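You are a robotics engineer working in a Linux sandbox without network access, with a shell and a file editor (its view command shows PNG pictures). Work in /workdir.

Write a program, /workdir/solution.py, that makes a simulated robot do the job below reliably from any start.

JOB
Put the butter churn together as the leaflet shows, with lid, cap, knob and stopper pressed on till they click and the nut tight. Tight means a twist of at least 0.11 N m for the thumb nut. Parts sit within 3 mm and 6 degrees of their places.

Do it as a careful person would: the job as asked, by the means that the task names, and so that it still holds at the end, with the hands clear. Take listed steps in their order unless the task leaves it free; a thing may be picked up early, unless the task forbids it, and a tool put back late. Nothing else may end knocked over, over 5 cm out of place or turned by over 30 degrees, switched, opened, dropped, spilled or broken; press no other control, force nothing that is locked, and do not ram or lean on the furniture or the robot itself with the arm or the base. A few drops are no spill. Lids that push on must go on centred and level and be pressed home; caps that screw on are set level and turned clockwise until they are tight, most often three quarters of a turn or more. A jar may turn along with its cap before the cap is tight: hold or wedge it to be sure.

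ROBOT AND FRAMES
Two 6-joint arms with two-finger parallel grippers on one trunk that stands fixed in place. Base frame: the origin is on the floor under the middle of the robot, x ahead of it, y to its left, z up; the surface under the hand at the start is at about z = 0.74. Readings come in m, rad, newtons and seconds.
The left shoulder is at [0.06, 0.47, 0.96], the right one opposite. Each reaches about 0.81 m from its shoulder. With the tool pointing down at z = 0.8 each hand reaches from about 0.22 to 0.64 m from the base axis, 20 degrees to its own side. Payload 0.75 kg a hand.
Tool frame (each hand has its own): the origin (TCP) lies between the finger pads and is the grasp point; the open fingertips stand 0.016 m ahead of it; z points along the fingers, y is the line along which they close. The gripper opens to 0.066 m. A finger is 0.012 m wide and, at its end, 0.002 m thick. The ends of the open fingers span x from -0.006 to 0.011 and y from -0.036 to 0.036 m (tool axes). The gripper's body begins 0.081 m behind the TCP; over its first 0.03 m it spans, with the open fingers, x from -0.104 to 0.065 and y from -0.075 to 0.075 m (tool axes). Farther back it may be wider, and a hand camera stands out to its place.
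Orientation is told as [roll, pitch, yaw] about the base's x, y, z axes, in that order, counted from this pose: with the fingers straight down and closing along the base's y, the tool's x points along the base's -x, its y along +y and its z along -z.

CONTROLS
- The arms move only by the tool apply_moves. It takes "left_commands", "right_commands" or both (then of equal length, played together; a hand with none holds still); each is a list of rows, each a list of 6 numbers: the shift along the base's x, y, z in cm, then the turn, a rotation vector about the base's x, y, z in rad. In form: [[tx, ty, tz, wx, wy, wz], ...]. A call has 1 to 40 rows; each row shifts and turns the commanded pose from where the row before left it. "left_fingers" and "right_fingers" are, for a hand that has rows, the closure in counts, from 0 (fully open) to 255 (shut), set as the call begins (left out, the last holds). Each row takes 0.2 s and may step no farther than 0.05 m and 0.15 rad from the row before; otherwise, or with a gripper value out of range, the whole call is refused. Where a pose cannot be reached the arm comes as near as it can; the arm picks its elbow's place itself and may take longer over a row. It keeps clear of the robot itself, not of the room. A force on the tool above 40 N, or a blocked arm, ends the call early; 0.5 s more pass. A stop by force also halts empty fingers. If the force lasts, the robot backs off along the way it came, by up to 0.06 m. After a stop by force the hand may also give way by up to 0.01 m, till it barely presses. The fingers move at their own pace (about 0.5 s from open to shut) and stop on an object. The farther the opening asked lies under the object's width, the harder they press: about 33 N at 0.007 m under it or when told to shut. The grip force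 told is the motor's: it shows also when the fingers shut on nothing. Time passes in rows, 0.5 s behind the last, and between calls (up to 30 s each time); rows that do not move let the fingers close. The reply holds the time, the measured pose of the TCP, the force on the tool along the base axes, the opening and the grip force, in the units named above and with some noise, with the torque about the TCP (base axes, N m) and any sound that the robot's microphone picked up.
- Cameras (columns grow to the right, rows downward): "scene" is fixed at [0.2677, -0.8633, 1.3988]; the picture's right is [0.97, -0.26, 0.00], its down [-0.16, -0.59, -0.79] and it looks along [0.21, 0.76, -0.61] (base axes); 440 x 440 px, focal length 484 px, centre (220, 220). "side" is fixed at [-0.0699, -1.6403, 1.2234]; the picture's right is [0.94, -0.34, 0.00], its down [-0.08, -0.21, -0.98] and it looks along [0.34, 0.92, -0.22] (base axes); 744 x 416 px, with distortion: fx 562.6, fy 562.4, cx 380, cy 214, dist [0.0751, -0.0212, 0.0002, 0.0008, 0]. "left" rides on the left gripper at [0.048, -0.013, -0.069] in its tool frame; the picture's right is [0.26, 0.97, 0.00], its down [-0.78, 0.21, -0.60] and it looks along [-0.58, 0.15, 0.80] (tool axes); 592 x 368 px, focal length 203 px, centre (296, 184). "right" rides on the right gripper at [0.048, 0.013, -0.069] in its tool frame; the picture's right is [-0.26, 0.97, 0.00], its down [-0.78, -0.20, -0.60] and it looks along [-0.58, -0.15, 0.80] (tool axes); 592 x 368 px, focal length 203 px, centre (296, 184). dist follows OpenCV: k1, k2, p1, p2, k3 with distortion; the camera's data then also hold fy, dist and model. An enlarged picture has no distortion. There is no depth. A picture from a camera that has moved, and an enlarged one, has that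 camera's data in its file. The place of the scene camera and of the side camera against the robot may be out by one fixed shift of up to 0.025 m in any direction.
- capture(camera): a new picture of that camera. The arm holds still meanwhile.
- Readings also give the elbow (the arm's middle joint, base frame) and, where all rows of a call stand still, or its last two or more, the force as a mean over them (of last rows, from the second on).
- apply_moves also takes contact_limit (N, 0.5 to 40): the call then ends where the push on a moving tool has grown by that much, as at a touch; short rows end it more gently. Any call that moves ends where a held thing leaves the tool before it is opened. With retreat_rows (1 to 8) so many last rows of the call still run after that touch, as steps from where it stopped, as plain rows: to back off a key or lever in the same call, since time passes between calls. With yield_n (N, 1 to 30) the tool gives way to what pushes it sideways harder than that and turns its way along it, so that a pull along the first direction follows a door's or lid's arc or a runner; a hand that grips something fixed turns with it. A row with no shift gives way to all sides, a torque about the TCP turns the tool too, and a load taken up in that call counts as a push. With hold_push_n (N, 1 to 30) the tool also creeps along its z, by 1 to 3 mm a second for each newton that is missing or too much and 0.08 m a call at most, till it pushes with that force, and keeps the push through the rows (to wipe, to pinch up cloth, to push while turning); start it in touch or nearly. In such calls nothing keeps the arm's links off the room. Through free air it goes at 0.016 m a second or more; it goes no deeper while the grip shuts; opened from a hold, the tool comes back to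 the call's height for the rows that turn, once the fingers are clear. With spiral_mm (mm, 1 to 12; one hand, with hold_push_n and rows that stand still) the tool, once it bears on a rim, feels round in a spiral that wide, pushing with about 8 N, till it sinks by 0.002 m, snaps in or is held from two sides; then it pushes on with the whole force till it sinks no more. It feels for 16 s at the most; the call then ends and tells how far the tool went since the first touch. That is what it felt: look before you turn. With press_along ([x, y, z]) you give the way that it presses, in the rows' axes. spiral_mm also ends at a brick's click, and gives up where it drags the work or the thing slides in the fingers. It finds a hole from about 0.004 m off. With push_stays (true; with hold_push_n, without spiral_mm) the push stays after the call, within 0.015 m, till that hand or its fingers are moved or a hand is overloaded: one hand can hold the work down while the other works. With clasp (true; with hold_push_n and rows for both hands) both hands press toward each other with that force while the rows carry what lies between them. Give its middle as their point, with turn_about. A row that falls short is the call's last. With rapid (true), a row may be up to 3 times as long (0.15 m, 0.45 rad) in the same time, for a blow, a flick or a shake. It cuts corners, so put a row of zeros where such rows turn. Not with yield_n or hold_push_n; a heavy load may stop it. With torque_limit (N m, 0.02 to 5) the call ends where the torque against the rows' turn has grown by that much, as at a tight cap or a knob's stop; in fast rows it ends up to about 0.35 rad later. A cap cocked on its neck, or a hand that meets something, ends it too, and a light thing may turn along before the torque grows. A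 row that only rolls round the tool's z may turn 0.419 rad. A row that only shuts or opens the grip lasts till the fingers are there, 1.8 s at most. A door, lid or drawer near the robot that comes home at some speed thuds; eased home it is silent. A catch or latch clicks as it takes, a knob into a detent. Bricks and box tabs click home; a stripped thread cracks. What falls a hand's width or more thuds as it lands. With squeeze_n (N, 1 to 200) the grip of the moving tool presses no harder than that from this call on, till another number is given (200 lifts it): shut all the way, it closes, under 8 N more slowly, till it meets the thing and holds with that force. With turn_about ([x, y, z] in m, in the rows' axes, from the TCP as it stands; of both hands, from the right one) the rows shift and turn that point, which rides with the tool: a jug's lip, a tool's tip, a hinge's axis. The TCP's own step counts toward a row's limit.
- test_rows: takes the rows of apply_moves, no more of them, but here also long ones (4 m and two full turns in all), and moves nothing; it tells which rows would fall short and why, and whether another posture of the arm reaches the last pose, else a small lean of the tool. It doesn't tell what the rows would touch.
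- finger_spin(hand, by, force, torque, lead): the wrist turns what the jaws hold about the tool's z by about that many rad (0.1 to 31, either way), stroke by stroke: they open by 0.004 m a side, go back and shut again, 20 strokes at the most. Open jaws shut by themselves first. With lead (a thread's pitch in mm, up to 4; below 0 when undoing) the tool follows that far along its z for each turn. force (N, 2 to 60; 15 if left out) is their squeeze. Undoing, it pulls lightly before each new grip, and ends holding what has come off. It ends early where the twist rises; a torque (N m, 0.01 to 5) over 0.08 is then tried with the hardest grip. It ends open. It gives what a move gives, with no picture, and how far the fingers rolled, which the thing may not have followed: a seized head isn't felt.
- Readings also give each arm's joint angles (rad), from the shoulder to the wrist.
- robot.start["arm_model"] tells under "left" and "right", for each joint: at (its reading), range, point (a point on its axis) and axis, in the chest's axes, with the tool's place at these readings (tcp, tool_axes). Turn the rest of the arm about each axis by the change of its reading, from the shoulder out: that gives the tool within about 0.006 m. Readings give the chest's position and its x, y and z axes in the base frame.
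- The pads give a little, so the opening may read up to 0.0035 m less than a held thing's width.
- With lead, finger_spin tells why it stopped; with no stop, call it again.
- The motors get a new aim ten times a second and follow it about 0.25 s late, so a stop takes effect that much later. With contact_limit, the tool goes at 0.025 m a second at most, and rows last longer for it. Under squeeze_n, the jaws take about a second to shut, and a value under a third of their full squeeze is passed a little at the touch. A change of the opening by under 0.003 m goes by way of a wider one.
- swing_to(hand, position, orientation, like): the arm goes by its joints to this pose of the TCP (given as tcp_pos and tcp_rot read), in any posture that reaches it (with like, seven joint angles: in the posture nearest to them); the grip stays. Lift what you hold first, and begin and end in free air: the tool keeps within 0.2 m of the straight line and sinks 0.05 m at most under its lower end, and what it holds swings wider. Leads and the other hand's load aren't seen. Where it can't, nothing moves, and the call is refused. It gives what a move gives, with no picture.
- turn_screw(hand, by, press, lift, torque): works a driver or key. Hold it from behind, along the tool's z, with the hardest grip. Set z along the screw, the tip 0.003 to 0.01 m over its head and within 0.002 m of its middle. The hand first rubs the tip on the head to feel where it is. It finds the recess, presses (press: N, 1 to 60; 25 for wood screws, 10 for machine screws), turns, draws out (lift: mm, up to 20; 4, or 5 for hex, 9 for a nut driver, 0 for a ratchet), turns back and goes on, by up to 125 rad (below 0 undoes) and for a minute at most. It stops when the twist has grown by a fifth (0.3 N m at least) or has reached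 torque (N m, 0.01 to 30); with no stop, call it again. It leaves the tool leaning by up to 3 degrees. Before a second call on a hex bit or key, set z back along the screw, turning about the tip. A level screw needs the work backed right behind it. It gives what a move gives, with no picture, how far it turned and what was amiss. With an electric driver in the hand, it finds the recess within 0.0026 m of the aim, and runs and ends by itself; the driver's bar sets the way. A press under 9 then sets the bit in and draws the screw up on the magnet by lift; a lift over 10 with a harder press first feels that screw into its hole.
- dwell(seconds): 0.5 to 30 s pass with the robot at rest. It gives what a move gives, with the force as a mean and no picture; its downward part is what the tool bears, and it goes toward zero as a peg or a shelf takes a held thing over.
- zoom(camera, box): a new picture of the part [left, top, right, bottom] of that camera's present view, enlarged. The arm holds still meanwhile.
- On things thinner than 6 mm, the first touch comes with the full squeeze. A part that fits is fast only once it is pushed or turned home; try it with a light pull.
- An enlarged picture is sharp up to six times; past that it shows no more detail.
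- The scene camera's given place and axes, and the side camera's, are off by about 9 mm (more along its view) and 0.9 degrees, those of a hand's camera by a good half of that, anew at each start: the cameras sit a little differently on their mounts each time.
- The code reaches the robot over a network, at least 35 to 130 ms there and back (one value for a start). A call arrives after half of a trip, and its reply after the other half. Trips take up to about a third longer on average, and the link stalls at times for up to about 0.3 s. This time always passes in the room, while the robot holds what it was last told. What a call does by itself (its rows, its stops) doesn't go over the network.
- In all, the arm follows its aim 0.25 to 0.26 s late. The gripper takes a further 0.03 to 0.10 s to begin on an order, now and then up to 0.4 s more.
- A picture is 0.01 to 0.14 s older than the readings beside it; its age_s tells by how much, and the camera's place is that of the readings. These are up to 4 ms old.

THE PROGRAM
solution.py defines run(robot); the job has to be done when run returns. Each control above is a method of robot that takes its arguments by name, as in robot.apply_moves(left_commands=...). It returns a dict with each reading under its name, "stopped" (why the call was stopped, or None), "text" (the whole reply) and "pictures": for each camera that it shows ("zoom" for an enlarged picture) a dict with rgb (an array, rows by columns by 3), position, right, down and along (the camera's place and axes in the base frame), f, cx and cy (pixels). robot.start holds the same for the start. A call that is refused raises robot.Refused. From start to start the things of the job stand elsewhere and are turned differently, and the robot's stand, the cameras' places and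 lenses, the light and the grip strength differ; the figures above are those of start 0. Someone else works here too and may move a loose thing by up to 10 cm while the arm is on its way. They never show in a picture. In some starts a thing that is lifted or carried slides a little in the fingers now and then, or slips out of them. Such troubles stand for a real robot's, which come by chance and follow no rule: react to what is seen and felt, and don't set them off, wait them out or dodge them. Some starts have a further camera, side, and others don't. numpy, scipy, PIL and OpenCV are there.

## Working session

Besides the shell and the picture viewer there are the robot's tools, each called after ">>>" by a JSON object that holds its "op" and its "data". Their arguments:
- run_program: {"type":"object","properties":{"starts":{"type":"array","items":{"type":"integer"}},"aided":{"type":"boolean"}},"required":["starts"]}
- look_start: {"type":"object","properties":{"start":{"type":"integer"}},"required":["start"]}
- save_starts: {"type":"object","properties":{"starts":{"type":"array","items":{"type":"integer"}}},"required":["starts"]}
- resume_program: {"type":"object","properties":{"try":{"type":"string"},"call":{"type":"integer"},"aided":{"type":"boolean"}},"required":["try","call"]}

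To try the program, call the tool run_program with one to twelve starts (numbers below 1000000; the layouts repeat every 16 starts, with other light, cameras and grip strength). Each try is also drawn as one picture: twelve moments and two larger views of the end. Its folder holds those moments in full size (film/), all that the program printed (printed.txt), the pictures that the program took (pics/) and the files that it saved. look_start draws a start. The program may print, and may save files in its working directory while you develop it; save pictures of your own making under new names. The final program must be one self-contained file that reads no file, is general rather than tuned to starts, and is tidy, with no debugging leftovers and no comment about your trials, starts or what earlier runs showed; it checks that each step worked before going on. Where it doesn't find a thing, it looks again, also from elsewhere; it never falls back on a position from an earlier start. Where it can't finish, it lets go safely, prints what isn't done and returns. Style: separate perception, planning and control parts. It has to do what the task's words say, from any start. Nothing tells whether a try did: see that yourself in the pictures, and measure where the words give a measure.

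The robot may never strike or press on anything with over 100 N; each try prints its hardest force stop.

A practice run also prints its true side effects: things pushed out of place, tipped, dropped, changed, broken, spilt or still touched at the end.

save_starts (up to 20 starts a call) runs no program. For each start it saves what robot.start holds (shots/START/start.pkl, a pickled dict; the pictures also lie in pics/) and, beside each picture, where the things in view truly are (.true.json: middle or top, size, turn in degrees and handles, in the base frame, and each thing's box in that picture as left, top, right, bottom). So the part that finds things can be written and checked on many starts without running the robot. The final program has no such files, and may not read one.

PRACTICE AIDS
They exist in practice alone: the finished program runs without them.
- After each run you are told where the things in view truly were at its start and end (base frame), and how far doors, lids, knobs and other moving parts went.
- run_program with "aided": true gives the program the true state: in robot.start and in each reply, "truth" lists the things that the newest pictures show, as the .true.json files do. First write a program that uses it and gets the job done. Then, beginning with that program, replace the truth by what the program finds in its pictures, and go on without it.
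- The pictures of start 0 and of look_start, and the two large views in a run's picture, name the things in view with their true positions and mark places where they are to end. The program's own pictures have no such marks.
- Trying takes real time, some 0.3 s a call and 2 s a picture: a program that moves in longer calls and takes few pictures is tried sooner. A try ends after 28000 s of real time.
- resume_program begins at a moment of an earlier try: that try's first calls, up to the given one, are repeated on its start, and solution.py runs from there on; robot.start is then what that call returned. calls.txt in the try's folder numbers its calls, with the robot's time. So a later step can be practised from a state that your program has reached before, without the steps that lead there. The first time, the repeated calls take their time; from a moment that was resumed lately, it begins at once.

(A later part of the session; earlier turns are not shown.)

```bash
cd /workdir; cat src/g_job.py
```

```text
# =============================================================================
# The job
# =============================================================================

class Scout:
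    """Searches the table for parts with the hand cameras, patch by patch."""

    ROWS = (0.48, 0.24, 0.0, -0.24, -0.48)
    PATCHES = [np.array([x, y, BOARD]) for y in ROWS for x in (0.42, 0.6, 0.76)]
    FRONT = [np.array([0.27, y, BOARD]) for y in ROWS[::-1]]

    def __init__(self, hands, room):
        self.hands, self.room = hands, room

    def tours(self, parts):
        """Lists of (patch, the hand's roll): outward from where a part was last seen, then again from aside."""
        hints = [np.r_[self.room.last_seen[part][:2], BOARD] for part in parts if part in self.room.last_seen]
        sides = (np.pi / 2, -np.pi / 2)
        if len(parts) == 1 and hints:
            patches = sorted(self.PATCHES + self.FRONT, key=lambda patch: norm(patch - hints[0]))
            yield [(hints[0], 0.0)]
            yield [(hints[0], roll) for roll in sides]
            for first in range(0, len(patches), 4):
                yield [(patch, 0.0) for patch in patches[first:first + 4]]
        else:
            yield [(patch, 0.0) for patch in self.PATCHES]
            yield [(patch, 0.0) for patch in self.FRONT]
        for roll in sides:
            yield [(patch, roll) for patch in self.PATCHES + self.FRONT]

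    def find(self, parts):
        """Puts the parts into the room."""
        merits = {part: self.look_on_churn(part) for part in parts}
        for tour in self.tours(parts):
            if min(merits.values()) >= LIKELY:
                return
            surveys = [survey for survey in itertools.starmap(self.survey, tour) if survey]
            for part in (part for part in parts if merits[part] < LIKELY):
                known = {other: frame for other, frame in self.room.places.items() if merits.get(other, SURE) >= LIKELY}
                fit = self.pick_out(part, surveys, known, tour[0][1])
                if fit.merit > max(FOUND, merits[part]):
                    merits[part] = fit.merit
                    self.room.update(part, fit.frame)
        if min(merits.values()) < FOUND:
            raise Setback("not found: " + ", ".join(part.name for part in parts if merits[part] < FOUND))

    def pick_out(self, part, surveys, known, roll):
        """The best fit of a part in the surveys; a doubtful one gets a closer look."""
        best, mistaken = Fit(pose()), []
        while best.merit < LIKELY and len(mistaken) < min(3, len(surveys)):
            fit = search(part, surveys, known, mistaken)
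            log('scout', part.name, f'{fit.score:.2f} {fit.colour:.2f} m{fit.merit:.2f} n{fit.count}', fmt(fit.frame), TD(part, fit.frame), f'cpu {time.process_time():.0f}')  #dev
            mistaken.append(carry(fit.frame, part.middle))
            hand = 0.1 < fit.merit < SURE and self.look_at(mistaken[-1], roll)
            if hand:
                fit = settled(part, hand.identify(part, fit.frame, 0.035))
                log('closer', part.name, f'{fit.score:.2f} {fit.colour:.2f} m{fit.merit:.2f} n{fit.count}', fmt(fit.frame), TD(part, fit.frame), f'v{DEV["n"]}')  #dev
            best = max(best, fit, key=lambda fit: fit.merit)
        return best

    def look_on_churn(self, part):
        """Looks on its seat and on the lid for a part that was lost over the churn; gives the merit of the find."""
        room = self.room
        if LID not in room.built or not room.over_jar(room.last_seen.get(part, np.zeros(3))):
            return 0.0
        hand = self.look_at(room.places[LID][:3, 3], 0.0)
        hand.seek(LID)
        fit = max(hand.identify(part, room.seat(part), 0.006),
                  hand.identify(part, shifted(room.places[LID], Z * 14.5 * MM), 0.05), key=lambda fit: fit.merit)
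        log('on churn', part.name, f'{fit.score:.2f} m{fit.merit:.2f}', fmt(fit.frame), TD(part, fit.frame))  #dev
        if 0.8 * fit.merit > FOUND:
            room.update(part, fit.frame)
        return 0.8 * fit.merit

    def find_churn(self):
        """Finds the churn anew after it has been moved: by its lid, or before that by the jar."""
        part = LID if LID in self.room.built else JAR
        frame, level = self.room.places[part], TABLE + seat_of(LID)[2, 3] * (part is LID)
        for roll in (0.0, np.pi / 2, -np.pi / 2):
            survey = self.survey(np.r_[frame[:2, 3], level + 0.005], roll)
            fit = search(part, [survey] if survey else [], {}, [], level)
            log('churn', part.name, f'{fit.score:.2f} m{fit.merit:.2f}', fmt(fit.frame), TD(part, fit.frame))  #dev
            if fit.merit > FOUND:
                self.room.update(part, spun(heading((fit.frame if part is LID else frame)[:3, 0]), fit.frame[:3, 3]))
                return self.look_at(self.room.places[part][:3, 3], roll).seek(part)

    def look_at(self, point, roll):
        """Brings the nearest free hand to where its camera sees a point; gives that hand."""
        def effort(hand):
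            return hand.part is not None, hand.body.reach(point) - 0.03 * (hand.pose[1, 3] * hand.side < 0.4)

        return next((hand for hand in sorted(self.hands, key=effort) if hand.look_at(point, roll)), None)

    def survey(self, patch, roll):
        hand = self.look_at(patch, roll)
        view = hand and hand.camera.view(patch + circle(8) * 0.17)
        SURVEY(view, patch, hand)  #dev
        survey = view and Survey(view, patch + Z * 0.005, 0.16)
        if survey and JAR not in self.room.built:
            self.room.note_boards(survey.boards())
        return survey


class Job:
    """The leaflet's steps. Each is checked, and tried again from where things stand if it has not worked."""

    ATTEMPTS = 7
    WORK_SPOT = np.array([0.275, 0.0])
    LID_TURN = np.pi
    WRIST_ROLL, TIGHT = 2.85, 0.25

    def __init__(self, robot):
        self.link, self.room = Link(robot), Room()
        self.hands = [Hand(self.link, name, self.room) for name in ("left", "right")]
        self.hands[0].partner, self.hands[1].partner = self.hands[::-1]
        self.scout = Scout(self.hands, self.room)
        self.worker = self.hands[0]

    def work(self):
        self.attempt(self.prepare)
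        steps = {JAR: self.stand_jar, PADDLE: self.stand_paddle, LID: self.fit_lid, GEAR: self.fit_gear,
                 CAP: self.fit_cap, WHEEL: self.fit_wheel, NUT: self.fit_nut, KNOB: self.fit_knob,
                 STOPPER: self.fit_stopper}
        for part in PARTS:
            if part in self.room.done: continue  #dev
            log('=====', part.name)  #dev
            self.attempt(steps[part])
            self.attempt(partial(self.secure, part))
            self.room.done.append(part)
            checkpoint(part.name, self)  #dev

    def attempt(self, step):
        setback = None
        for number in range(self.ATTEMPTS):
            try:
                if setback:
                    self.recover(setback, number)
                return step()
            except MISHAPS as newest:
                log('SETBACK', newest, '' if isinstance(newest, Setback) else 'CRASH ' + traceback.format_exc()); TR(*DEV['truth'])  #dev
                setback = newest
        raise setback

    def recover(self, setback, number):
        """Draws back and finds out where things are. A part that has failed twice in one grip is set down."""
        self.regain()
        if isinstance(setback, Missing) and self.is_fast(setback.part):
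            self.scout.find_churn()
        elif isinstance(setback, Missing):
            self.room.lose(setback.part, self.room.places[setback.part][:3, 3])
        elif isinstance(setback, InTheWay):
            self.put_aside(self.take(setback.part))
        elif number % 3 == 0 and self.worker.part not in (None, PADDLE):
            self.put_aside(self.worker)

    def is_fast(self, part):
        """Whether a part cannot have left the churn."""
        if part in SNAPS and part is not LID and part not in self.room.done:
            return part in self.room.built and self.link.clicks >= len(self.room.snaps())
        return part in self.room.done or part is LID and part in self.room.built

    def regain(self):
        for hand in (self.worker, self.worker.partner):
            try:
                hand.regain()
            except MISHAPS as setback:
                print("while drawing back:", setback)

    def withdraw(self):
        """Sets down whatever is still held and takes both hands away."""
        for hand in (self.worker, self.worker.partner):
            for _ in range(3):
                try:
                    if hand.holds():
                        self.put_aside(hand)
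                    hand.park()
                    break
                except MISHAPS:
                    self.regain()

    def prepare(self):
        for hand in sorted(self.hands, key=lambda hand: -abs(hand.pose[1, 3])):
            hand.park()
        for hand in self.hands:
            if not hand.calibrate():
                raise Setback(f"the {hand.name} camera does not see its fingers")
        self.scout.find([part for part in (LID, JAR, PADDLE, WHEEL, STOPPER, GEAR, KNOB, CAP, NUT)
                         if part not in self.room.places])
        log('SURVEY', [(p.name, TD(p, f)) for p, f in self.room.places.items()])  #dev
        checkpoint('survey', self)  #dev

    # ---- moves that the steps share ----

    def put_aside(self, hand):
        spots = [(x, y * hand.side) for x in (0.3, 0.34, 0.26) for y in (0.25, 0.3, 0.35, 0.2)]
        hand.set_down(self.room.free_spot(spots, hand.part.size / 2 + 0.06))

    def hand_to_take(self, part):
        point = self.room.places[part][:3, 3]
        return min(self.hands, key=lambda hand: (hand.best_grip(part)[0], hand.body.reach(point)))

    def take(self, part):
        """Gives a hand that holds the part."""
        if self.worker.part not in (None, part):
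            self.put_aside(self.worker)
        if self.worker.part is None:
            if part not in self.room.places:
                self.scout.find([part])
            self.worker = self.hand_to_take(part)
            self.worker.pick(part)
        return self.worker

    def fetch(self, part):
        """Gives a hand that holds the part in a way in which it can be fitted, if need be after a new grip."""
        for _ in range(4):
            hand = self.take(part)
            if hand.grip.ready and hand.holds_straight(3.5 * DEG):
                return hand
            self.put_aside(hand)
        raise Setback(f"the {part.name} cannot be held straight")

    def look_at_churn(self, hand, near, part):
        """Measures the churn, and what the part sits on, from a good place near the given pose of the hand."""
        base = SEATS[part][0]
        main = base if base is JAR else LID
        sights = [(main, Z * 0.06), (base, seat_of(part)[:3, 3])]
        hand.travel(hand.viewpoint(near, *sights))
        hand.seek(main)
        hand.sight(main, 0.004)
        if WHEEL in self.room.built:
            self.inspect(hand, WHEEL)

    def bring(self, part, spins, hover, roll=0.0):
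        """Takes the part to a little above the height hover over its seat; gives the hand and the part's turn."""
        room, hand = self.room, self.fetch(part)
        seats = [self.room.seat(part, spin) @ inverse(hand.held) for spin in spins]
        spin = spins[hand.best_of(seats, part.width + 0.012, hover + 0.03, roll=roll)]
        above = self.room.seat(part, spin)
        above[2, 3] = max(above[2, 3] + hover + 0.022, room.top_of_churn() + 0.017)
        self.look_at_churn(hand, above @ inverse(hand.held), part)
        hand.check_load()
        if not hand.holds_straight(6.5 * DEG):
            raise Setback(f"the {part.name} has slid in the fingers")
        over = shifted(self.room.seat(part, spin), Z * (hover + 0.007)) @ inverse(hand.held)
        hand.arm.rebase()
        hand.move(shifted(over, Z * (hand.pose[2, 3] - over[2, 3])), over)
        hand.arm.rebase()
        return hand, spin

    def put_on(self, part, spins, hover, rest, wriggle=0.0, roll=0.0):
        """Brings the part onto its seat, to within the height rest. Teeth and squares are wriggled into each other."""
        hand, spin = self.bring(part, spins, hover, roll)
        base = SEATS[part][0]

        def aim():
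            hand.track(base)
            return shifted(self.room.seat(part, spin), Z * hover)

        for _ in range(3):
            hand.line_up(aim)
            for twist in np.array([0, 1, -1, 2, -2, 3, -3] if wriggle else [0]) * wriggle:
                hand.lower(shifted(self.room.seat(part, spin + twist), Z * THREAD_LENGTH * (part is NUT)))
                if hand.has_clicked():
                    return hand
                hand.check_load()
                hand.track(base)
                offset = (inverse(self.room.seat(part, spin)) @ hand.load)[:3, 3]
                log('  REL', part.name, fmt(inverse(self.room.seat(part, spin)) @ hand.load)); TR(part.name)  #dev
                if offset[2] < rest and norm(offset[:2]) < 3 * MM:
                    return hand
                if offset[2] > hover - 6 * MM and part is not GEAR:
                    break
            hand.draw_up(hover + 0.006 - offset[2])
        raise Setback(f"the {part.name} does not go on")

    def inspect(self, hand, part):
        """Measures a part on the churn; gives its offset from its seat."""
        seat, believed = self.room.seat(part), self.room.places[part]
        turn_there = heading((inverse(seat) @ believed)[:3, 0])
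        guess = shifted(seat @ spun(turn_there), Z * (believed[2, 3] - seat[2, 3]) * (part is NUT))
        fit = max((hand.measure(part, spun_poses(part, guess, most), 0.004, freedom=(3 * MM, 0.03, 0.2))
                   for most in [7.5 * DEG] + [np.pi] * (part is WHEEL)), key=lambda fit: fit.merit)
        offset = inverse(seat) @ fit.frame
        log('  INSPECT', part.name, f'{fit.score:.2f} {fit.colour:.2f} n{fit.count}', fmt(offset), f'v{DEV["n"]}'); TR(part.name)  #dev
        if fit.merit < FOUND or fit.score < LIKELY and not part.period:
            raise Missing(part)
        self.room.places[part] = fit.frame
        return offset[:3, 3]

    def sits(self, hand, part, height):
        """Whether the part is seen in its seat, to within a height; in doubt, from a better place too."""
        for better in (False, True):
            try:
                if better:
                    self.look_at_churn(hand, shifted(hand.pose, Z * 0.01), part)
                else:
                    hand.track(JAR if part is PADDLE else LID)
                offset = self.inspect(hand, part)
                if norm(offset[:2]) < 2.5 * MM and offset[2] < height:
                    return True
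            except Setback:
                if better:
                    raise
        return False

    def confirm(self, hand, part, height=1.8 * MM):
        """Counts a part to the churn if it is seen in its seat."""
< truncated lines 310-315 >
... """Presses a part with the fingertips: the bare lid round its bearing, later on its post."""
        hand, point, opening = self.worker, Z * part.height, 0.005
        if part is LID and GEAR in self.room.built:
            point = point + np.array([POST, 0, 1.5 * (NUT in self.room.built)]) * MM
        elif part is LID:
            point, opening = Z * 15.2 * MM, 0.017

        def tips_at(height, spin):
            return pose(carry(self.room.places[part], point) + Z * height, tool_rotation(0, 0, spin)) @ pose(-FINGERTIP)

        spin = ALL_ROUND[hand.best_of([tips_at(0.003, spin) for spin in ALL_ROUND], opening, without=[PADDLE])]
        hand.travel(tips_at(0.045, spin), opening=opening)
        hand.sight(LID, 0.015)
        hand.move(tips_at(0.012, spin))

        def goal():
            hand.sight(LID, 0.005)
            return tips_at(0.003, spin)

        hand.steer(goal, np.array([1.2, 1.2, 2.0]))
        hand.arm.rebase()
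        hand.move(tips_at(-0.002, spin), pace=0.002)
        hand.press_home((10, 14, 17, 20, 23), 9 * MM)
        hand.arm.relax()
        hand.move(tips_at(0.045, spin))

    def secure(self, newest):
        """Presses the parts again, the newest first, while one of them has not clicked or has popped loose."""
        snaps = self.room.snaps()
        for part in [newest] + 2 * snaps:
            if part in snaps and self.link.clicks < len(snaps):
                log('SECURE', part.name, self.link.clicks, len(snaps))  #dev
                if part is not LID and not self.sits(self.worker, part, 6 * MM):
                    raise Missing(part)
                self.press_from_above(part)
        if self.link.clicks < len(snaps):
            print(f"after the {newest.name} a click is missing, though all parts have been pressed hard")
        self.link.clicks = len(snaps)

    def snap_on(self, part, hover):
        """Puts on a round part that clicks: first pressed in the grip, then if need be from above."""
        if part not in self.room.built:
            hand = self.put_on(part, ALL_ROUND, hover, 0.4 * hover)
            hand.press_home((6, 9, 12, 15, 18), hand.load[2, 3] - self.room.seat(part)[2, 3] + 5 * MM)
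            hand.let_go()
            if part not in self.room.built:
                self.confirm(hand, part, 0.4 * hover)
        self.secure(part)
        if not self.sits(self.worker, part, 2.2 * MM):
            raise Setback(f"the {part.name} is not pressed home")

    # ---- the steps ----

    def stand_jar(self):
        """Clears the spot where both hands can work from straight above, and stands the jar there."""
        room, spot = self.room, self.WORK_SPOT
        for part in PARTS[1:]:
            if part in room.places and room.distance(part, spot) < (0.08 if part is PADDLE else 0.125):
                self.put_aside(self.take(part))
        hand = self.fetch(JAR)
        hand.set_down(spot)
        frame = hand.sight(JAR, 0.015)
        if angle_between(frame[:3, 2], Z) > 3 * DEG or norm(frame[:2, 3] - spot) > 0.02:
            raise Setback("the jar does not stand level on its spot")
        room.add(JAR)

    def stand_paddle(self):
        """Fingers that lean far would come to lie on the jar's rim: they let go once the foot is in the socket."""
        hand = self.fetch(PADDLE)

        def over_socket(height):
            return pose(carry(self.room.places[JAR], seat_of(PADDLE)[:3, 3]) + Z * height, rotation)

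        rotation = np.eye(3)
        rotation = hand.placing([over_socket(0) @ spun(spin) for spin in ALL_ROUND], 0.14, [JAR])[:3, :3]
        self.look_at_churn(hand, over_socket(0.142) @ inverse(hand.held), PADDLE)
        hand.check_load()
        hand.arm.rebase()
        hand.move(shifted(hand.hand_for(over_socket(0.0)), Z * (hand.load[2, 3] - over_socket(0.0)[2, 3])),
                  hand.hand_for(over_socket(0.105)))
        hand.sight(JAR, 0.008)
        hand.arm.rebase()
        hand.move(hand.hand_for(over_socket(0.102)), hand.hand_for(over_socket(0.042)))
        hand.check_load()

        def aim():
            hand.sight(JAR, 0.006)
            return over_socket(0.02)

        hand.line_up(aim, 1.5)
        if hand.lower(over_socket(9 * MM * (hand.lean() > 52 * DEG))) > 5 * MM:
            raise Setback("the paddle does not go into its socket")
        hand.let_go(0.03)
        self.confirm(hand, PADDLE, 3 * MM)

    def fit_lid(self):
        if LID not in self.room.built:
            self.lay_lid()
        self.press_from_above(LID)
        self.secure(LID)
        self.measure_square(self.worker)

    def lay_lid(self):
        """The lid hides the jar, so the jar is measured from two places aside, and its place inferred for between."""
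        room, hand = self.room, self.fetch(LID)
        turned = turn(Z * self.LID_TURN)

        def hand_at(point, height):
            return hand.hand_for(pose(point + Z * height, turned))

        over = hand_at(room.places[JAR][:3, 3], 0.172)
        aside = min(circle(12), key=lambda way: sum(hand.doubt_from(shifted(over, way * offset), JAR, Z * JAR.height)
                                                    for offset in (0.11, 0.055)))
        hand.travel(shifted(over, aside * 0.11))
        hand.check_load()
        hand.sight(JAR, 0.02)
        self.inspect(hand, PADDLE)
        seen = [[carry(room.places[part], Z * part.height) for part in (JAR, PADDLE)]]
        hand.move(shifted(over, aside * 0.055))
        hand.sight(JAR, 0.008)
        seen.append([carry(room.places[part], Z * part.height) for part in (JAR, PADDLE)])
        rim, pin = 2 * np.array(seen[1]) - np.array(seen[0])
        log('seen', np.array(seen) * 1e3, rim * 1e3, pin * 1e3)  #dev
        hand.move(hand_at(pin, 0.012))
        hand.line_up(lambda: pose(pin + Z * 0.004, turned), 1.5)
        hand.move(hand_at(pin, -0.012), pace=0.003)
        hand.line_up(lambda: pose(rim + Z * 0.004, turned), 1.2)
        hand.lower(pose(rim - Z * 0.009, turned))
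        hand.check_load()
        log('  REL lid', (hand.load[:3, 3] - rim) * 1e3, fmt(hand.load)); TR('lid', 'jar', 'paddle')  #dev
        askew = hand.load[2, 3] > rim[2] - 0.0015 or angle_between(hand.load[:3, 2], Z) > 3 * DEG
        if askew and not hand.has_clicked():
            raise Setback("the lid does not go into the jar")
        hand.let_go()
        shift = room.places[LID][:3, 3] - room.seat(LID)[:3, 3]
        room.places.update({part: shifted(room.places[part], shift) for part in (JAR, PADDLE)})
        room.add(LID)

    def measure_square(self, hand):
        """Finds how the square on the paddle's shaft is turned, where it stands out of the lid."""
        lid = hand.sight(LID, 0.008)
        foot = pose(carry(lid, seat_of(PADDLE)[:3, 3] - seat_of(LID)[:3, 3]), self.room.places[PADDLE][:3, :3])
        foot = spun(heading(foot[:3, 0]), foot[:3, 3])
        view = hand.camera.view(carry(foot, SHAFT_END.creases[::5, :3]), 0.004)
        fits = [fit_pose(SHAFT_END, foot @ spun(angle), [view], MM, (0.7 * MM, 1e-4, 0.2))
                for angle in np.array([0, -15, 15, -30, 30, 45]) * DEG]
        fit = max(fits, key=lambda fit: fit.score + 0.04 * (fit is fits[0]))
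        log('  square', [(round(f.score, 2), round(heading(f.frame[:3, 0]) / DEG)) for f in fits]); SHOW(view, SHAFT_END, fit); TR('paddle', 'lid')  #dev
        if fit.score < 0.25:
            raise Setback("the paddle's shaft does not show in the lid")
        self.room.places[PADDLE] = fit.frame

    def turn_on_lid(self, part):
        return heading((inverse(self.room.places[LID]) @ self.room.places[part])[:3, 0])

    def fit_gear(self):
        hand = self.put_on(GEAR, self.turn_on_lid(PADDLE) + np.arange(4) * np.pi / 2, 0.021, 1.5 * MM, 8 * DEG)
        hand.let_go()
        self.confirm(hand, GEAR)

    def fit_cap(self):
        self.snap_on(CAP, 0.012)
        self.inspect(self.worker, GEAR)

    def fit_wheel(self):
        """The crank is turned toward the arm that will bring the knob."""
        side = self.hand_to_take(KNOB).side if KNOB in self.room.places else -1
        hand = self.put_on(WHEEL, meshing_turns(self.turn_on_lid(GEAR), side), 0.045, 1.5 * MM, 3 * DEG)
        hand.let_go()
        self.confirm(hand, WHEEL)

    def fit_nut(self):
        """Runs the nut down stroke by stroke and tightens it, while the other hand holds the churn by its filler."""
        if self.nut_is_on():
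            self.return_to_nut(self.worker)
        else:
            self.start_nut()
        hand, holder = self.worker, self.worker.partner
        try:
            hand.arm.relax()
            self.roll_back(hand)
            self.hold_churn(holder)
            self.run_down(hand)
        finally:
            hand.arm.grip(NUT.width + 0.012, 3)
            hand.back_off(Z * 0.03)
            holder.arm.grip(0.046)
            holder.back_off(-0.06 * holder.pose[:3, 2])
        holder.park()
        if not self.sits(hand, NUT, 1.5 * MM):
            raise Setback("the nut is stuck above its seat")

    def nut_is_on(self):
        room = self.room
        if self.worker.part is not NUT and NUT not in room.places:
            self.scout.find([NUT])
            if gap(room.places[NUT], room.seat(NUT))[0] < 0.01:
                room.add(NUT)
        return NUT in room.built

    def start_nut(self):
        """Sets the nut on the post and gives it a first stroke, bearing down in a soft grip that spares the lid."""
        room, hand = self.room, self.put_on(NUT, ALL_ROUND, 0.0145, THREAD_LENGTH + 2.4 * MM, roll=-1.2)
        if not hand.holds_straight(6.5 * DEG):
            raise Setback("the nut has slid in the fingers")
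        room.places[NUT], hand.part = shifted(room.seat(NUT), Z * THREAD_LENGTH), None
        room.add(NUT)
        hand.arm.press(1.5, 4, 1, squeeze_n=SOFT_SQUEEZE)
        log('  first press', hand.arm.force, hand.pose[:3, 3] * 1e3)  #dev
        hand.arm.roll(self.WRIST_ROLL - hand.arm.q[5], 0.08, 0.7 * MM, torque_limit=0.08)
        log('  first stroke', hand.arm.force, hand.pose[:3, 3] * 1e3, hand.arm.q[5])  #dev
        hand.arm.relax()
        hand.arm.grip(NUT.width + 0.012, 4, squeeze_n=SOFT_SQUEEZE)
        log('  first open', hand.arm.force, hand.pose[:3, 3] * 1e3, hand.arm.width)  #dev
        hand.sight(LID, 0.011)
        log('  first height', (hand.pose - self.round_nut(hand.pose[:3, :3]))[:3, 3] * 1e3)  #dev
        hand.lift((self.round_nut(hand.pose[:3, :3]) - hand.pose)[2, 3] - 0.002)
        self.inspect(hand, NUT)

    def round_nut(self, rotation, height=0.0):
        """The hand's pose with the fingertips on both sides of the nut, or so high above that."""
        return pose(self.room.places[NUT][:3, 3] + Z * (height + 0.005) - rotation @ NUT_GRIP, rotation)

    def return_to_nut(self, hand):
        rotations = [tool_rotation(0, 0, spin) for spin in ALL_ROUND]
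        rotation = rotations[hand.best_of(list(map(self.round_nut, rotations)), NUT.width + 0.012, without=[NUT])]
        hand.arm.grip(NUT.width + 0.012)
        self.look_at_churn(hand, self.round_nut(rotation, 0.04), NUT)
        self.inspect(hand, NUT)
        hand.arm.rebase()
        hand.move(self.round_nut(rotation, 0.04), self.round_nut(rotation, 0.015))
        hand.track(NUT)
        hand.arm.rebase()
        hand.move(self.round_nut(rotation), pace=0.004)

    def hold_churn(self, hand):
        """Grips the filler's neck from the far side, leaning clear of the hand at the nut."""
        rotation, seen = tool_rotation(-140 * DEG * hand.side, 65 * DEG, np.pi), self.room.places[LID]

        def at_neck(back=0.0, up=0.0):
            neck = carry(self.room.places[LID], np.array([FILLER, 0, 22.5]) * MM)
            return pose(neck + Z * up - rotation @ (FINGERTIP + Z * (back - 0.004)), rotation)

        def goal():
            hand.sight(LID, 0.005)
            return at_neck()

        hand.travel(at_neck(0.06, 0.01), opening=0.046, alone=False)
        for back, up, radius in ((0.03, 0.005, 0.025), (0.0, 0.003, 0.008)):
            hand.sight(LID, radius)
            hand.arm.rebase()
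            hand.move(at_neck(back, up), pace=0.005)
        hand.steer(goal, np.array([1.5, 1.5, 2.0]))
        hand.arm.relax()
        hand.arm.grip(0.034, 2)
        hand.arm.grip(0.0, 5)
        self.room.update(LID, seen)
        if abs(hand.arm.width - 0.027) > 0.004:
            raise Setback("the filler's neck is not in the grip")

    def run_down(self, hand):
        def goal():
            hand.track(NUT)
            return self.round_nut(turn_onto(hand.pose[:3, 2], -Z) @ hand.pose[:3, :3])

        for _ in range(12):
            hand.steer(goal, np.array([1.0, 1.2, 1.5]))
            hand.arm.relax()
            hand.arm.grip(0.0, 5)
            if abs(hand.arm.width - NUT.width) > 0.003:
                raise Setback("the nut is not in the grip")
            if self.stroke(hand) and self.tighten(hand):
                return
            self.roll_back(hand)
        raise Setback("the nut does not get tight")

    def stroke(self, hand):
        """Turns the nut as far as the wrist goes; tells whether the twist rose before that."""
        before = hand.arm.q[5]
        stopped = hand.arm.roll(self.WRIST_ROLL - before, 0.08, 0.7 * MM, torque_limit=0.08)
        height = max(0.0, (self.room.places[NUT] - self.room.seat(NUT))[2, 3]
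                     - THREAD_PITCH * (hand.arm.q[5] - before) / (2 * np.pi))
        self.room.places[NUT] = shifted(self.room.seat(NUT), Z * height)
        log('  stroke', stopped, hand.arm.q[5], hand.arm.twisting, round(height * 1e3, 1), hand.arm.force)  #dev
        return stopped

    def roll_back(self, hand):
        hand.arm.grip(NUT.width + 0.012, 3)
        hand.arm.roll(-self.WRIST_ROLL - hand.arm.q[5])

    def tighten(self, hand):
        """Turns on in small steps till the twist reads well over what is asked plus the wrist's own friction."""
        hand.arm.relax()
        twists = []
        for _ in range(10):
            hand.arm.roll(0.035, 0.02)
            twists.append(hand.arm.twisting)
            if len(twists) > 3 and np.mean(twists[-2:]) > self.TIGHT:
                break
        log('  tighten', np.array(twists), hand.arm.width); hand.camera.view(); TR('nut', 'lid')  #dev
        hand.arm.roll(-0.02)
        return max(np.convolve(twists, [0.5, 0.5])) > 0.8 * self.TIGHT

    def fit_knob(self):
        self.snap_on(KNOB, 0.02)

    def fit_stopper(self):
        self.snap_on(STOPPER, 0.014)


def run(robot):
    robot = Spy(robot)  #dev
    if RESUME: robot.start = Unpick(open(RESUME, 'rb')).load()['start']  #dev
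    job = Job(robot)
    job = DEVJOB(job, robot)  #dev
    try:
        job.work()
    except MISHAPS as setback:
        print("stopped:", setback)
        job.regain()
    job.withdraw()
    missing = [part.name for part in PARTS if part not in job.room.done]
    print("not done: " + ", ".join(missing) if missing else "the churn is put together")
    FINAL(job)  #dev
```

```bash
cd /workdir; cp final_052.py solution.py; cat src/f_hand.py
```

```text
class Hand:
    """An arm with its camera and what it holds: looking, picking up, lining up and setting down."""

    EYE_HEIGHT = 1.09
    BORNE = 16.0  # an upward force (N) that the joints' friction does not explain

    def __init__(self, robot, name, room):
        self.name, self.room = name, room
        self.arm = Arm(robot, name)
        self.body = self.arm.body
        self.camera = HandCamera(robot, self.arm)
        self.side = np.sign(self.body.shoulder[1])
        self.part, self.held, self.grip, self.origin, self.partner = None, None, None, None, None
        self.easy_lift = 10.6  # the torque (N m) up to which the shoulder lifts without strain

    @property
    def pose(self):
        return self.camera.hand

    @property
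    def load(self):
        """The pose of the held part."""
        return self.pose @ self.held

    # ---- moving ----

    def joints(self, hand, slack=0.008):
        return self.body.solve(self.camera.as_read(hand), slack)

    def can_reach(self, *hands, slack=0.008):
        return all(self.joints(hand, slack) is not None for hand in hands)

    def move(self, *hands, pace=0.008):
        self.arm.move(*map(self.camera.as_read, hands), pace=pace)

    def ease_in(self, hand, onward=-Z):
        self.arm.ease_in(self.camera.as_read(hand), onward)

    def bulk(self, opening=0.0):
        points = [HAND_BODY, finger_points(max(self.arm.width, opening))[::2]]
        return np.vstack(points + ([carry(self.held, self.part.hull)] if self.part else []))

    def travel(self, hand, opening=None, alone=True):
        """Goes to a pose by a clear way, as a rule after sending the other hand to its rest.

        The glass is carried low, all else above the small parts.
        """
        goal = self.camera.as_read(hand)
        self.arm.joints_for(goal)
        if alone:
            self.partner.park()
        joints = route(self.body, self.room, self.arm.tool, goal, self.bulk(opening or 0.0),
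                       carry(self.partner.pose, self.partner.bulk()), BOARD + (0.02 if self.part is JAR else 0.055))
        if joints is None:
            raise Setback(f"the {self.name} hand has no clear way")
        if self.part is JAR:
            joints = [q for a, b in zip([self.arm.q] + joints, joints) for q in np.linspace(a, b, 3)[1:]]
        before = joints[-2] if len(joints) > 1 else self.arm.q
        ending = [before + share * (joints[-1] - before) for share in (0.6, 0.88, 1)]
        self.arm.follow([(2 * self.arm.q + joints[0]) / 3] + joints[:-1] + ending, opening=opening)
        self.arm.learn(goal, 0.25)

    def park(self):
        rest = pose((0.3, 0.47 * self.side, 1.04), tool_rotation(0))
        if gap(rest, self.pose)[0] > 0.03:
            self.travel(rest, None if self.part else FULL_OPENING, alone=False)

    def back_off(self, shift):
        """Goes straight by a shift, or as much of it as the arm allows."""
        for share in (1.0, 0.6, 0.3):
            if self.can_reach(shifted(self.pose, shift * share), slack=0.002):
                return self.move(shifted(self.pose, shift * share))

    def lift(self, rise):
        """Goes straight up; over the churn, at least till what it holds is clear of that."""
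        if self.part and self.room.over_jar(self.load[:3, 3]):
            rise = max(rise, self.room.top_of_churn() + 0.012 - self.part.lowest(self.load))
        if rise > 0:
            self.draw_up(rise)

    def draw_up(self, rise):
        """Goes straight up; a nut that has caught its thread slips out of the fingers rather than lift the churn."""
        lightly = self.part is NUT and self.room.over_jar(self.load[:3, 3])
        if lightly:
            self.arm.grip(0.0, 3, squeeze_n=LIGHT_SQUEEZE)
        self.back_off(Z * rise)
        if lightly:
            self.arm.grip(0.0, 3)

    def steer(self, goal, tolerance, onward=-Z, tries=5):
        """Eases onto the pose that goal measures anew each time, till the fingertips are within tolerance (mm)."""
        for attempt in range(tries + 1):
            hand = goal()
            miss = np.abs(carry(inverse(hand) @ self.pose, FINGERTIP) - FINGERTIP) / MM / tolerance
            log('  miss', (carry(inverse(hand) @ self.pose, FINGERTIP) - FINGERTIP) / MM, round(gap(hand, self.pose)[1] / DEG, 1))  #dev
            if miss.max() < 1 + 0.15 * attempt and gap(hand, self.pose)[1] < (1.2 + 0.3 * attempt) * DEG:
                return
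            if attempt < tries:
                self.ease_in(hand, onward)
        if miss.max() > 2.5:
            raise Setback(f"the {self.name} hand does not come to its place")

    def best_of(self, hands, opening, lift=0.03, without=(), roll=0.0):
        """The number of the pose that suits the arm best, near a roll of the wrist, and leaves the hand room."""
        costs = []
        for hand in hands:
            q = self.joints(hand, 0.015)
            space = -1 if q is None else self.room.hand_clearance(hand, opening, without, TABLE + 0.005)
            costs.append(0.3 * abs(q[5] - roll) + abs(q[3]) + 0.5 * abs(q[4] - 1.4) + 200 * max(0.0, 0.008 - space)
                         if space > 0 and self.can_reach(shifted(hand, Z * lift)) else np.inf)
        if min(costs) == np.inf:
            raise Setback(f"the {self.name} hand has no room there")
        return int(np.argmin(costs))

    # ---- looking ----

    def calibrate(self):
        sights = []
        for opening in (0.016, 0.04, FULL_OPENING):
            self.arm.grip(opening)
            sights = self.camera.finger_views() + sights
        return self.camera.calibrate(sights)

    def look_at(self, point, roll=0.0):
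        """Goes to where the camera sees a point from high up; tells whether there is such a place."""
        for tilt in sorted(np.arange(-20, 56, 5) * DEG, key=abs):
            rotation = tool_rotation(self.body.bearing(point), tilt, roll)
            ray = rotation @ unit([-0.3, 0, 1])
            eye = point + ray * (self.EYE_HEIGHT - point[2]) / min(ray[2], -0.2)
            there = pose(eye - rotation @ self.camera.mount[:3, 3], rotation)
            if self.can_reach(there, slack=0.03) and there[0, 3] > 0.18:
                self.travel(there, None if self.part else FULL_OPENING)
                return True
        return False

    def screens(self, part, point, hand=None, distance=0.06):
        """What may hide a part at a point: the parts near it and the one in the hand."""
        screens = [(other.shape, self.room.places[other]) for other in self.room.neighbours(part, point, distance)
                   if other not in self.room.riders(part)]
        if self.part and self.part is not part:
            screens.append((self.part.shape, (self.pose if hand is None else hand) @ self.held))
        return screens

    def doubt_from(self, hand, part, point):
        """How uncertain a point of a part would be, measured with the hand in a pose."""
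        frame = self.room.places[part]
        if not self.can_reach(hand, slack=0.02):
            return np.inf
        return self.camera.foresee(self.room.shape_of(part), frame, hand, self.screens(part, frame[:3, 3], hand), point)

    def viewpoint(self, hand, *sights):
        """A pose beside or above the given one from which the sights, each a part and a point of it, show well."""
        shifts = [way * offset + Z * rise for offset in (0.0, 0.03, 0.06, 0.1) for rise in (0.0, 0.04)
                  for way in circle(10 if offset else 1)]
        shifts = [shift for shift in shifts
                  if not shift.any() or self.room.clearance(carry(shifted(hand, shift), self.bulk())) > 0.012]
        return shifted(hand, min(shifts, key=lambda shift: 0.004 * norm(shift) + sum(
            self.doubt_from(shifted(hand, shift), part, point) for part, point in sights)))

    def measure(self, part, guesses, radius, depth=3 * MM, freedom=(10 * MM, 0.08, 0.2)):
        """Fits a part that is within the radius of one of the guesses."""
        depths = np.linspace(-depth, depth, 1 + 2 * int(np.ceil(depth / (6 * MM))))
        fit = self.camera.locate(self.room.shape_of(part), guesses, radius, freedom, depths,
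                                 self.screens(part, guesses[0][:3, 3]))
        if not part.period:
            fit.frame[:3, :3] = turn_onto(guesses[0][:3, 2], fit.frame[:3, 2]) @ guesses[0][:3, :3]
        return fit

    def identify(self, part, frame, radius):
        """Fits a loose part within the radius of a frame, however it stands or lies."""
        def measure(poses, radius=0.02, depth=0.0):
            return discounted(part, self.measure(part, poses, radius, depth, (20 * MM, 0.2, 0.3)), part.lowest(frame))

        fit = measure(spun_poses(part, frame), radius, 12 * MM)
        if part.period:
            centre, radius = (fit.frame, 0.006) if fit.merit > FOUND else (frame, radius)
            fit = max(fit, measure(spun_poses(part, centre, np.pi), radius), key=lambda fit: fit.merit)
        fit = any_stance(part, fit, frame, measure)
        if part in self.room.last_seen and part in (CAP, NUT, KNOB, STOPPER) and fit.merit > 0.15:
            other = measure([fit.frame @ pose(Z * part.height, turn(X * np.pi))], 0.004)
            log('  flipped', round(fit.merit, 2), round(other.merit, 2), fmt(other.frame))  #dev
            top_fits_either_way = part is NUT and fit.frame[2, 2] > 0.7
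            fit = other if other.merit > fit.merit + (-0.05 if top_fits_either_way else 0.02) else fit
        return fit

    def accept(self, part, fit, least=FOUND):
        """Takes a fit for the part's place, and an upright part as a plumb line."""
        log('sight', part.name, f'{fit.score:.2f} {fit.colour:.2f} n{fit.count}', fmt(fit.frame), f'v{DEV["n"]}')  #dev
        if fit.merit < least:
            raise Missing(part)
        tilt = angle_between(fit.frame[:3, 2], Z)
        if tilt < 7 * DEG and fit.score > 0.5 or 3 * DEG < tilt < 15 * DEG and part in self.room.built:
            self.camera.level(fit, (0.15 if part.size > 0.05 else 0.6) * DEG)
            log('  lean', self.name, self.camera.errors / DEG, self.arm.q)  #dev
        self.room.update(part, fit.frame)
        return fit.frame

    def sight(self, part, radius):
        """Measures a part that is within the radius of where the room has it."""
        frame, roughly = self.room.places[part], radius > 0.01
        return self.accept(part, self.measure(part, spun_poses(part, frame) if roughly else [frame], radius,
                                              12 * MM if roughly else 3 * MM))

    def seek(self, part):
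        """Measures a part from a new posture of the arm, in which the hand may point several degrees amiss."""
        try:
            self.sight(part, 0.02)
        except Missing:
            self.sight(part, 0.06)

    def track(self, part):
        """Follows a part that has hardly moved, even where little of it shows."""
        frame = self.room.places[part]
        fit = self.camera.track(self.room.shape_of(part), frame, self.screens(part, frame[:3, 3]))
        log('track', part.name, f'{fit.score:.2f} {fit.colour:.2f} n{fit.count}', fmt(fit.frame), f'v{DEV["n"]}')  #dev
        if fit.score < 0.4 or fit.count < 25:
            raise Setback(f"the {part.name} has shifted")
        self.room.update(part, fit.frame)
        return fit.frame

    # ---- picking up ----

    def grips(self, part, frame):
        """The ways in which the arm can take a part, as (cost, grip), cheapest first."""
        found = []
        for grip in all_grips(part, frame, frame[:3, 3] - self.body.shoulder):
            hand = frame @ grip.pose
            q = self.joints(hand) if self.body.slack(hand) > 0 else None
            if q is not None:
                found.append((grip.cost + 0.5 * angle_between(hand[:3, 2], -Z) + 0.12 * abs(q[5]) + 0.3 * abs(q[3])
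                              + 3 * abs(hand[2, 1]) + 35 * max(0.0, 0.045 - self.body.slack(hand)), grip))
        return sorted(found, key=lambda option: option[0])

    def best_grip(self, part, ground=None, frame=None):
        """The cheapest grip with room for the hand, and its cost. With the ground given, board edges count too."""
        frame, best = self.room.places[part] if frame is None else frame, (np.inf, None)
        floor, without = part.lowest(frame), [part] + [JAR] * bool(self.room.over_jar(frame[:3, 3]) and part is PADDLE)
        for cost, grip in self.grips(part, frame):
            if cost > best[0]:
                break
            hand = frame @ grip.pose
            way_in = [hand, standoff(part, frame, hand, 0.0), standoff(part, frame, hand, 0.02)]
            if not self.can_reach(*way_in) or grip.fouls():
                continue
            space = min(self.room.hand_clearance(place, grip.opening, without, floor) for place in way_in)
            tips = carry(hand, [FINGERTIP + (x, side * (grip.width + share * (grip.opening - grip.width)) / 2, 0)
                                for x in (-0.006, 0.006) for side in (-1, 1) for share in (0.4, 0.8, 1.3)])
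            over = tips[:, 2].min() - floor
            cost += 60 * max(0.0, 0.016 - space) + 300 * max(0.0, 0.001 - over)
            if ground and over < BOARD - TABLE + 0.002:
                round_it = carry(frame, part.middle) + circle(16) * (part.size / 2 + 0.004)
                cost += 6 * ground.share("green", tips) * (ground.share("green", round_it) < 0.6)
            if space > 0.003 and cost < best[0]:
                best = (cost, grip)
        return best

    def obstacle(self, part):
        """The loose part without which the hand could take another one, if there is such."""
        places = self.room.places
        for other in self.room.neighbours(part, places[part][:3, 3], 0.2):
            if other not in self.room.built:
                frame = places.pop(other)
                grip, places[other] = self.best_grip(part)[1], frame
                if grip:
                    return other
        return None

    def look_over(self, part):
        """Goes above a part and measures it, its neighbours and the ground round it; gives the best grip."""
        places, frame, grip = self.room.places, self.room.places[part], self.best_grip(part)[1]
        aboves = [standoff(part, frame, frame @ grip.pose, space) for space in (0.06, 0.04, 0.02)] if grip else []
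        above = next((hand for hand in aboves if self.can_reach(hand, slack=0.015)
                      and self.camera.takes_in(carry(frame, part.corners), hand)), None)
        if above is not None:
            self.travel(above, FULL_OPENING)
        elif not self.look_at(carry(frame, part.middle)):
            raise Setback(f"the {part.name} is out of reach")
        self.accept(part, self.identify(part, frame, 0.04))
        for other in self.room.neighbours(part, places[part][:3, 3], 0.11):
            if other not in self.room.built:
                fit = self.measure(other, spun_poses(other, places[other]), 0.035, 6 * MM)
                if fit.merit > SURE:
                    self.room.update(other, fit.frame)
        foot = np.r_[places[part][:2, 3], part.lowest(places[part]) + 0.004]
        view = self.camera.view([foot], 0.05, [(part.shape, places[part])])
        return self.best_grip(part, Survey(view, foot, 0.06))[1]

    def way_in(self, grip):
        """The shift over the table that brings the heavy jar to where the shoulder can lift it."""
        room = copy.copy(self.room)
        room.places = dict(room.places)
        frame = room.places.pop(JAR)
        hand, burden = frame @ grip.pose, (JAR_WEIGHT, carry(inverse(grip.pose), JAR.middle))
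        points = np.vstack([carry(frame, JAR.hull), carry(hand, HAND_BODY)])
        options = []
        for shift in [np.zeros(3), *(way * length for length in np.arange(0.02, 0.25, 0.02) for way in circle(24))]:
            q = self.joints(shifted(hand, shift), 0.06 if shift.any() else 0.045)
            strain = np.inf if q is None else self.body.torques(q, burden)[1] - self.easy_lift
            if strain < 0.6 and room.STAND_FRONT + 0.08 - frame[0, 3] < shift[0] < 0.02:
                options.append((norm(shift) + 0.05 * shift.any() + 0.3 * max(0.0, strain) + 0.01 * room.board_cover(
                    frame[:2, 3], shift[:2], JAR.bulk[0, 2] + 0.012), shift))
        best = (np.inf, None, [])
        for cost, shift in sorted(options, key=lambda option: option[0]):
            if cost < best[0]:
                parts = room.in_the_way(points, shift)
                best = min(best, (cost + 0.3 * len(parts) + 0.5 * (PADDLE in parts), shift, parts), key=lambda b: b[0])
        log('way in', best[0], best[1], [p.name for p in best[2]])  #dev
        if best[2]:
            raise InTheWay(best[2][0])
        if best[1] is None:
            raise Setback("the jar is too far away to be lifted")
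        return best[1]

    def draw_in(self, shift):
        """Slides the held jar over the table, bearing a part of its weight."""
        self.arm.burden = (0.3 * JAR_WEIGHT, carry(self.held, JAR.middle))
        try:
            if shift.any():
                self.move(shifted(self.pose, shift), pace=0.005)
        finally:
            self.origin, self.arm.burden = self.load, (JAR_WEIGHT, self.arm.burden[1])

    def pick(self, part):
        places, grip = self.room.places, self.look_over(part)
        if grip is None:
            other = self.obstacle(part)
            raise InTheWay(other) if other else Setback(f"the {self.name} hand cannot take the {part.name}")
        way_in = self.way_in(grip) if part is JAR else None

        def near():
            return standoff(part, places[part], places[part] @ grip.pose, 0.01)

        self.travel(near(), grip.opening)
        self.sight(part, 0.012)
        self.move(near(), shifted(places[part] @ grip.pose, Z * 0.002))
        self.steer(lambda: self.sight(part, 0.005) @ grip.pose, np.array([1.0, 1.5, 1.3]) * (3 if part is JAR else 1))
        self.origin = places.pop(part)
        self.part, self.held, self.grip = part, inverse(self.pose) @ self.origin, grip
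        self.arm.grip(grip.width + 0.008, 2)
        self.arm.grip(0.0, 5)
        log('  gripped', self.arm.width, self.arm.reply[self.name + '_grip_force'], fmt(self.held), self.arm.q)  #dev
        if part is JAR:
            self.draw_in(way_in)
        self.lift(0.025)
        self.check_load()

    # ---- holding ----

    def holds(self):
        return self.part is not None and self.arm.width > 0.35 * self.grip.width

    def has_clicked(self):
        """Whether the held part has snapped on; the slightest pull would undo that or lift the churn."""
        return (self.part in SNAPS and self.room.over_jar(self.load[:3, 3])
                and self.arm.robot.clicks > len(self.room.snaps()))

    def lean(self):
        """The angle of the fingers to the held part's axis, about the line they close on."""
        return float(np.arctan2(self.held[0, 2], -self.held[2, 2]))

    def holds_straight(self, excess):
        """Whether the part can be fitted as it sits in the fingers; the nut has to turn on the spot."""
        return self.part.allows(self.lean(), excess) and (self.part is not NUT or norm(self.held[:2, 3]) < 2.9 * MM)

    def slips(self):
        """Lists of poses that the part may have slipped into: swung between the fingers, or sunk and spun."""
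        load, hand = self.load, self.pose
        yield [turned_about(load, turn(hand[:3, 1] * angle * DEG), carry(hand, FINGERTIP))
               for angle in (0, -8, 8, -16, 16, -26, 26, -38, 38)]
        yield [frame for drop in (0.0, 0.015, 0.03)
               for frame in spun_poses(self.part, shifted(load, -Z * drop), 45 * DEG)]

    def check_load(self):
        """Measures how the part sits in the fingers; gives how far its foot has moved in them."""
        part, before = self.part, self.held
        if not self.holds():
            raise Setback(f"the {part.name} is not in the hand")
        fit = self.measure(part, [self.load], 0.006, freedom=(5 * MM, 0.1, 0.1))
        for guesses in self.slips():
            if fit.merit < 0.45:
                fit = max(fit, self.measure(part, guesses, 0.015, 10 * MM), key=lambda f: f.merit)
        log('  load', f'{fit.score:.2f} {fit.colour:.2f}', fmt(inverse(fit.hand) @ fit.frame), self.arm.width, f'v{DEV["n"]}')  #dev
        if fit.merit < 0.25:
            raise Setback(f"the {part.name} cannot be made out in the hand")
        self.held = inverse(fit.hand) @ fit.frame
        return gap(before, self.held)[0]

    # ---- setting down ----

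    def hand_for(self, frame):
        """The hand's pose that puts the held part in a frame; a round part keeps its present turn."""
        if not self.part.period:
            frame = pose(frame[:3, 3], turn_onto(self.load[:3, 2], frame[:3, 2]) @ self.load[:3, :3])
        return frame @ inverse(self.held)

    def placing(self, frames, lift=0.03, without=()):
        """Of the frames the part may be put in, the one that suits the arm best as it stands."""
        return frames[self.best_of([frame @ inverse(self.held) for frame in frames], self.grip.width + 0.012,
                                   lift, without, self.arm.q[5])]

    def line_up(self, aim, tolerance=0.8):
        """Brings the held part to the frame that aim measures, and makes sure that it has not slid meanwhile."""
        for _ in range(3):
            self.steer(lambda: self.hand_for(aim()), np.array([tolerance, tolerance, 2.0]))
            if self.check_load() < tolerance * MM:
                break
        self.arm.rebase()

    def lower(self, frame, step=0.008):
        """Takes the held part straight down to a frame; gives the height at which something holds it up."""
        while True:
            height = self.load[2, 3] - frame[2, 3]
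            down = min(height + 0.002, step)
            self.move(self.hand_for(shifted(frame, Z * (height - down))), pace=0.002)
            left = self.load[2, 3] - frame[2, 3]
            log('  lower', round(down * 1e3, 1), (self.load[:3, 3] - frame[:3, 3]) * 1e3, self.arm.force)  #dev
            if left < 0.0003 or height - left < 0.25 * down or self.arm.force[2] > self.BORNE or self.has_clicked():
                return left

    def press_home(self, forces, travel):
        """Bears down, harder and harder while a click is missing; what is pressed may give by so much travel."""
        floor = self.pose[2, 3] - travel
        for force in forces:
            self.arm.press(force)
            log('  press', force, self.arm.force, self.pose[:3, 3] * 1e3, round((self.pose[2, 3] - floor) * 1e3, 1))  #dev
            if self.arm.robot.clicks >= len(self.room.snaps()) + (self.part in SNAPS):
                return
            if self.pose[2, 3] < floor:
                raise Setback("nothing firm is under the fingers")

    def let_go(self, space=0.02):
        """Takes the load off the part and opens; a hard grip would lever a part loose that has snapped on."""
        part, frame = self.part, self.load
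        self.arm.burden = NO_BURDEN
        if self.has_clicked():
            self.room.add(part)
            self.arm.press(0.5, 5, 1, squeeze_n=SOFT_SQUEEZE)
            log('  eased', self.arm.force, self.pose[:3, 3] * 1e3, self.arm.reply[self.name + '_grip_force'])  #dev
        else:
            self.arm.relax()
        self.room.places[part], self.part = self.load, None
        self.arm.grip(self.grip.width + 0.010, squeeze_n=SOFT_SQUEEZE if part in SNAPS else FULL_SQUEEZE)
        log('  opened', self.arm.force, self.pose[:3, 3] * 1e3, self.arm.width)  #dev
        self.back_off(standoff(part, frame, self.pose, space)[:3, 3] - self.pose[:3, 3])

    def resting_pose(self, spot):
        """How the held part can rest on a spot of the table: upright, or tipped a little where the hand needs that.
        Else it is laid as it lay, or on its side if it stood on its head, and turned to suit the next grip."""
        part, axis = self.part, self.held[1, :3] * -np.sign(self.lean())

        def all_round(rotation):
            frame = pose(-rotation @ part.middle * (1, 1, 0) - Z * part.lowest(pose(rotation=rotation)), rotation)
            return [spun(angle, (*spot, TABLE)) @ frame for angle in ALL_ROUND]

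        def choices():
            yield from (all_round(turn(axis * tip * DEG)) for tip in (0, 6, 12, 18) if part is not PADDLE)
            for rotation in [turn(axis * np.pi / 2)] * bool(self.origin[2, 2] < -0.8) + [self.origin[:3, :3]]:
                frames = sorted(all_round(rotation), key=lambda frame: self.best_grip(part, frame=frame)[0])
                yield from ([frame] for frame in frames)

        for frames in choices():
            with contextlib.suppress(Setback):
                return self.placing(frames)
        raise Setback(f"the {part.name} cannot be set down")

    def set_down(self, spot):
        frame = self.resting_pose(spot)
        self.travel(shifted(frame, Z * 0.025) @ inverse(self.held))
        self.check_load()
        self.arm.rebase()
        self.move(self.hand_for(shifted(frame, Z * 0.008)), pace=0.004)
        self.lower(shifted(frame, -Z * 0.016), 0.004)
        self.let_go()

    def put_jar_back(self):
        """Gives up a lift that the shoulder has not managed; the next one will start from nearer."""
        self.easy_lift -= 0.5
        self.move(self.hand_for(shifted(self.origin, Z * max(0.0, self.load[2, 3] - self.origin[2, 3]))), pace=0.004)
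        self.lower(shifted(self.origin, -Z * 0.016), 0.004)
        self.let_go()

    def regain(self):
        """After a setback: notes what has been lost, lets go of anything fixed and draws back."""
        if self.has_clicked():
            self.let_go()
        if self.part and not self.holds():
            self.room.lose(self.part, self.load[:3, 3])
            self.part, self.arm.burden = None, NO_BURDEN
        if self.part is None and self.arm.width < 0.036:
            self.arm.grip(self.arm.width + 0.012)
        self.arm.relax()
        if self.part is JAR and self.body.torques(self.arm.q, self.arm.burden)[1] > self.easy_lift - 0.3:
            self.put_jar_back()
        self.lift(0.05 * (self.pose[2, 3] < 1.0 and self.part is not JAR))
```

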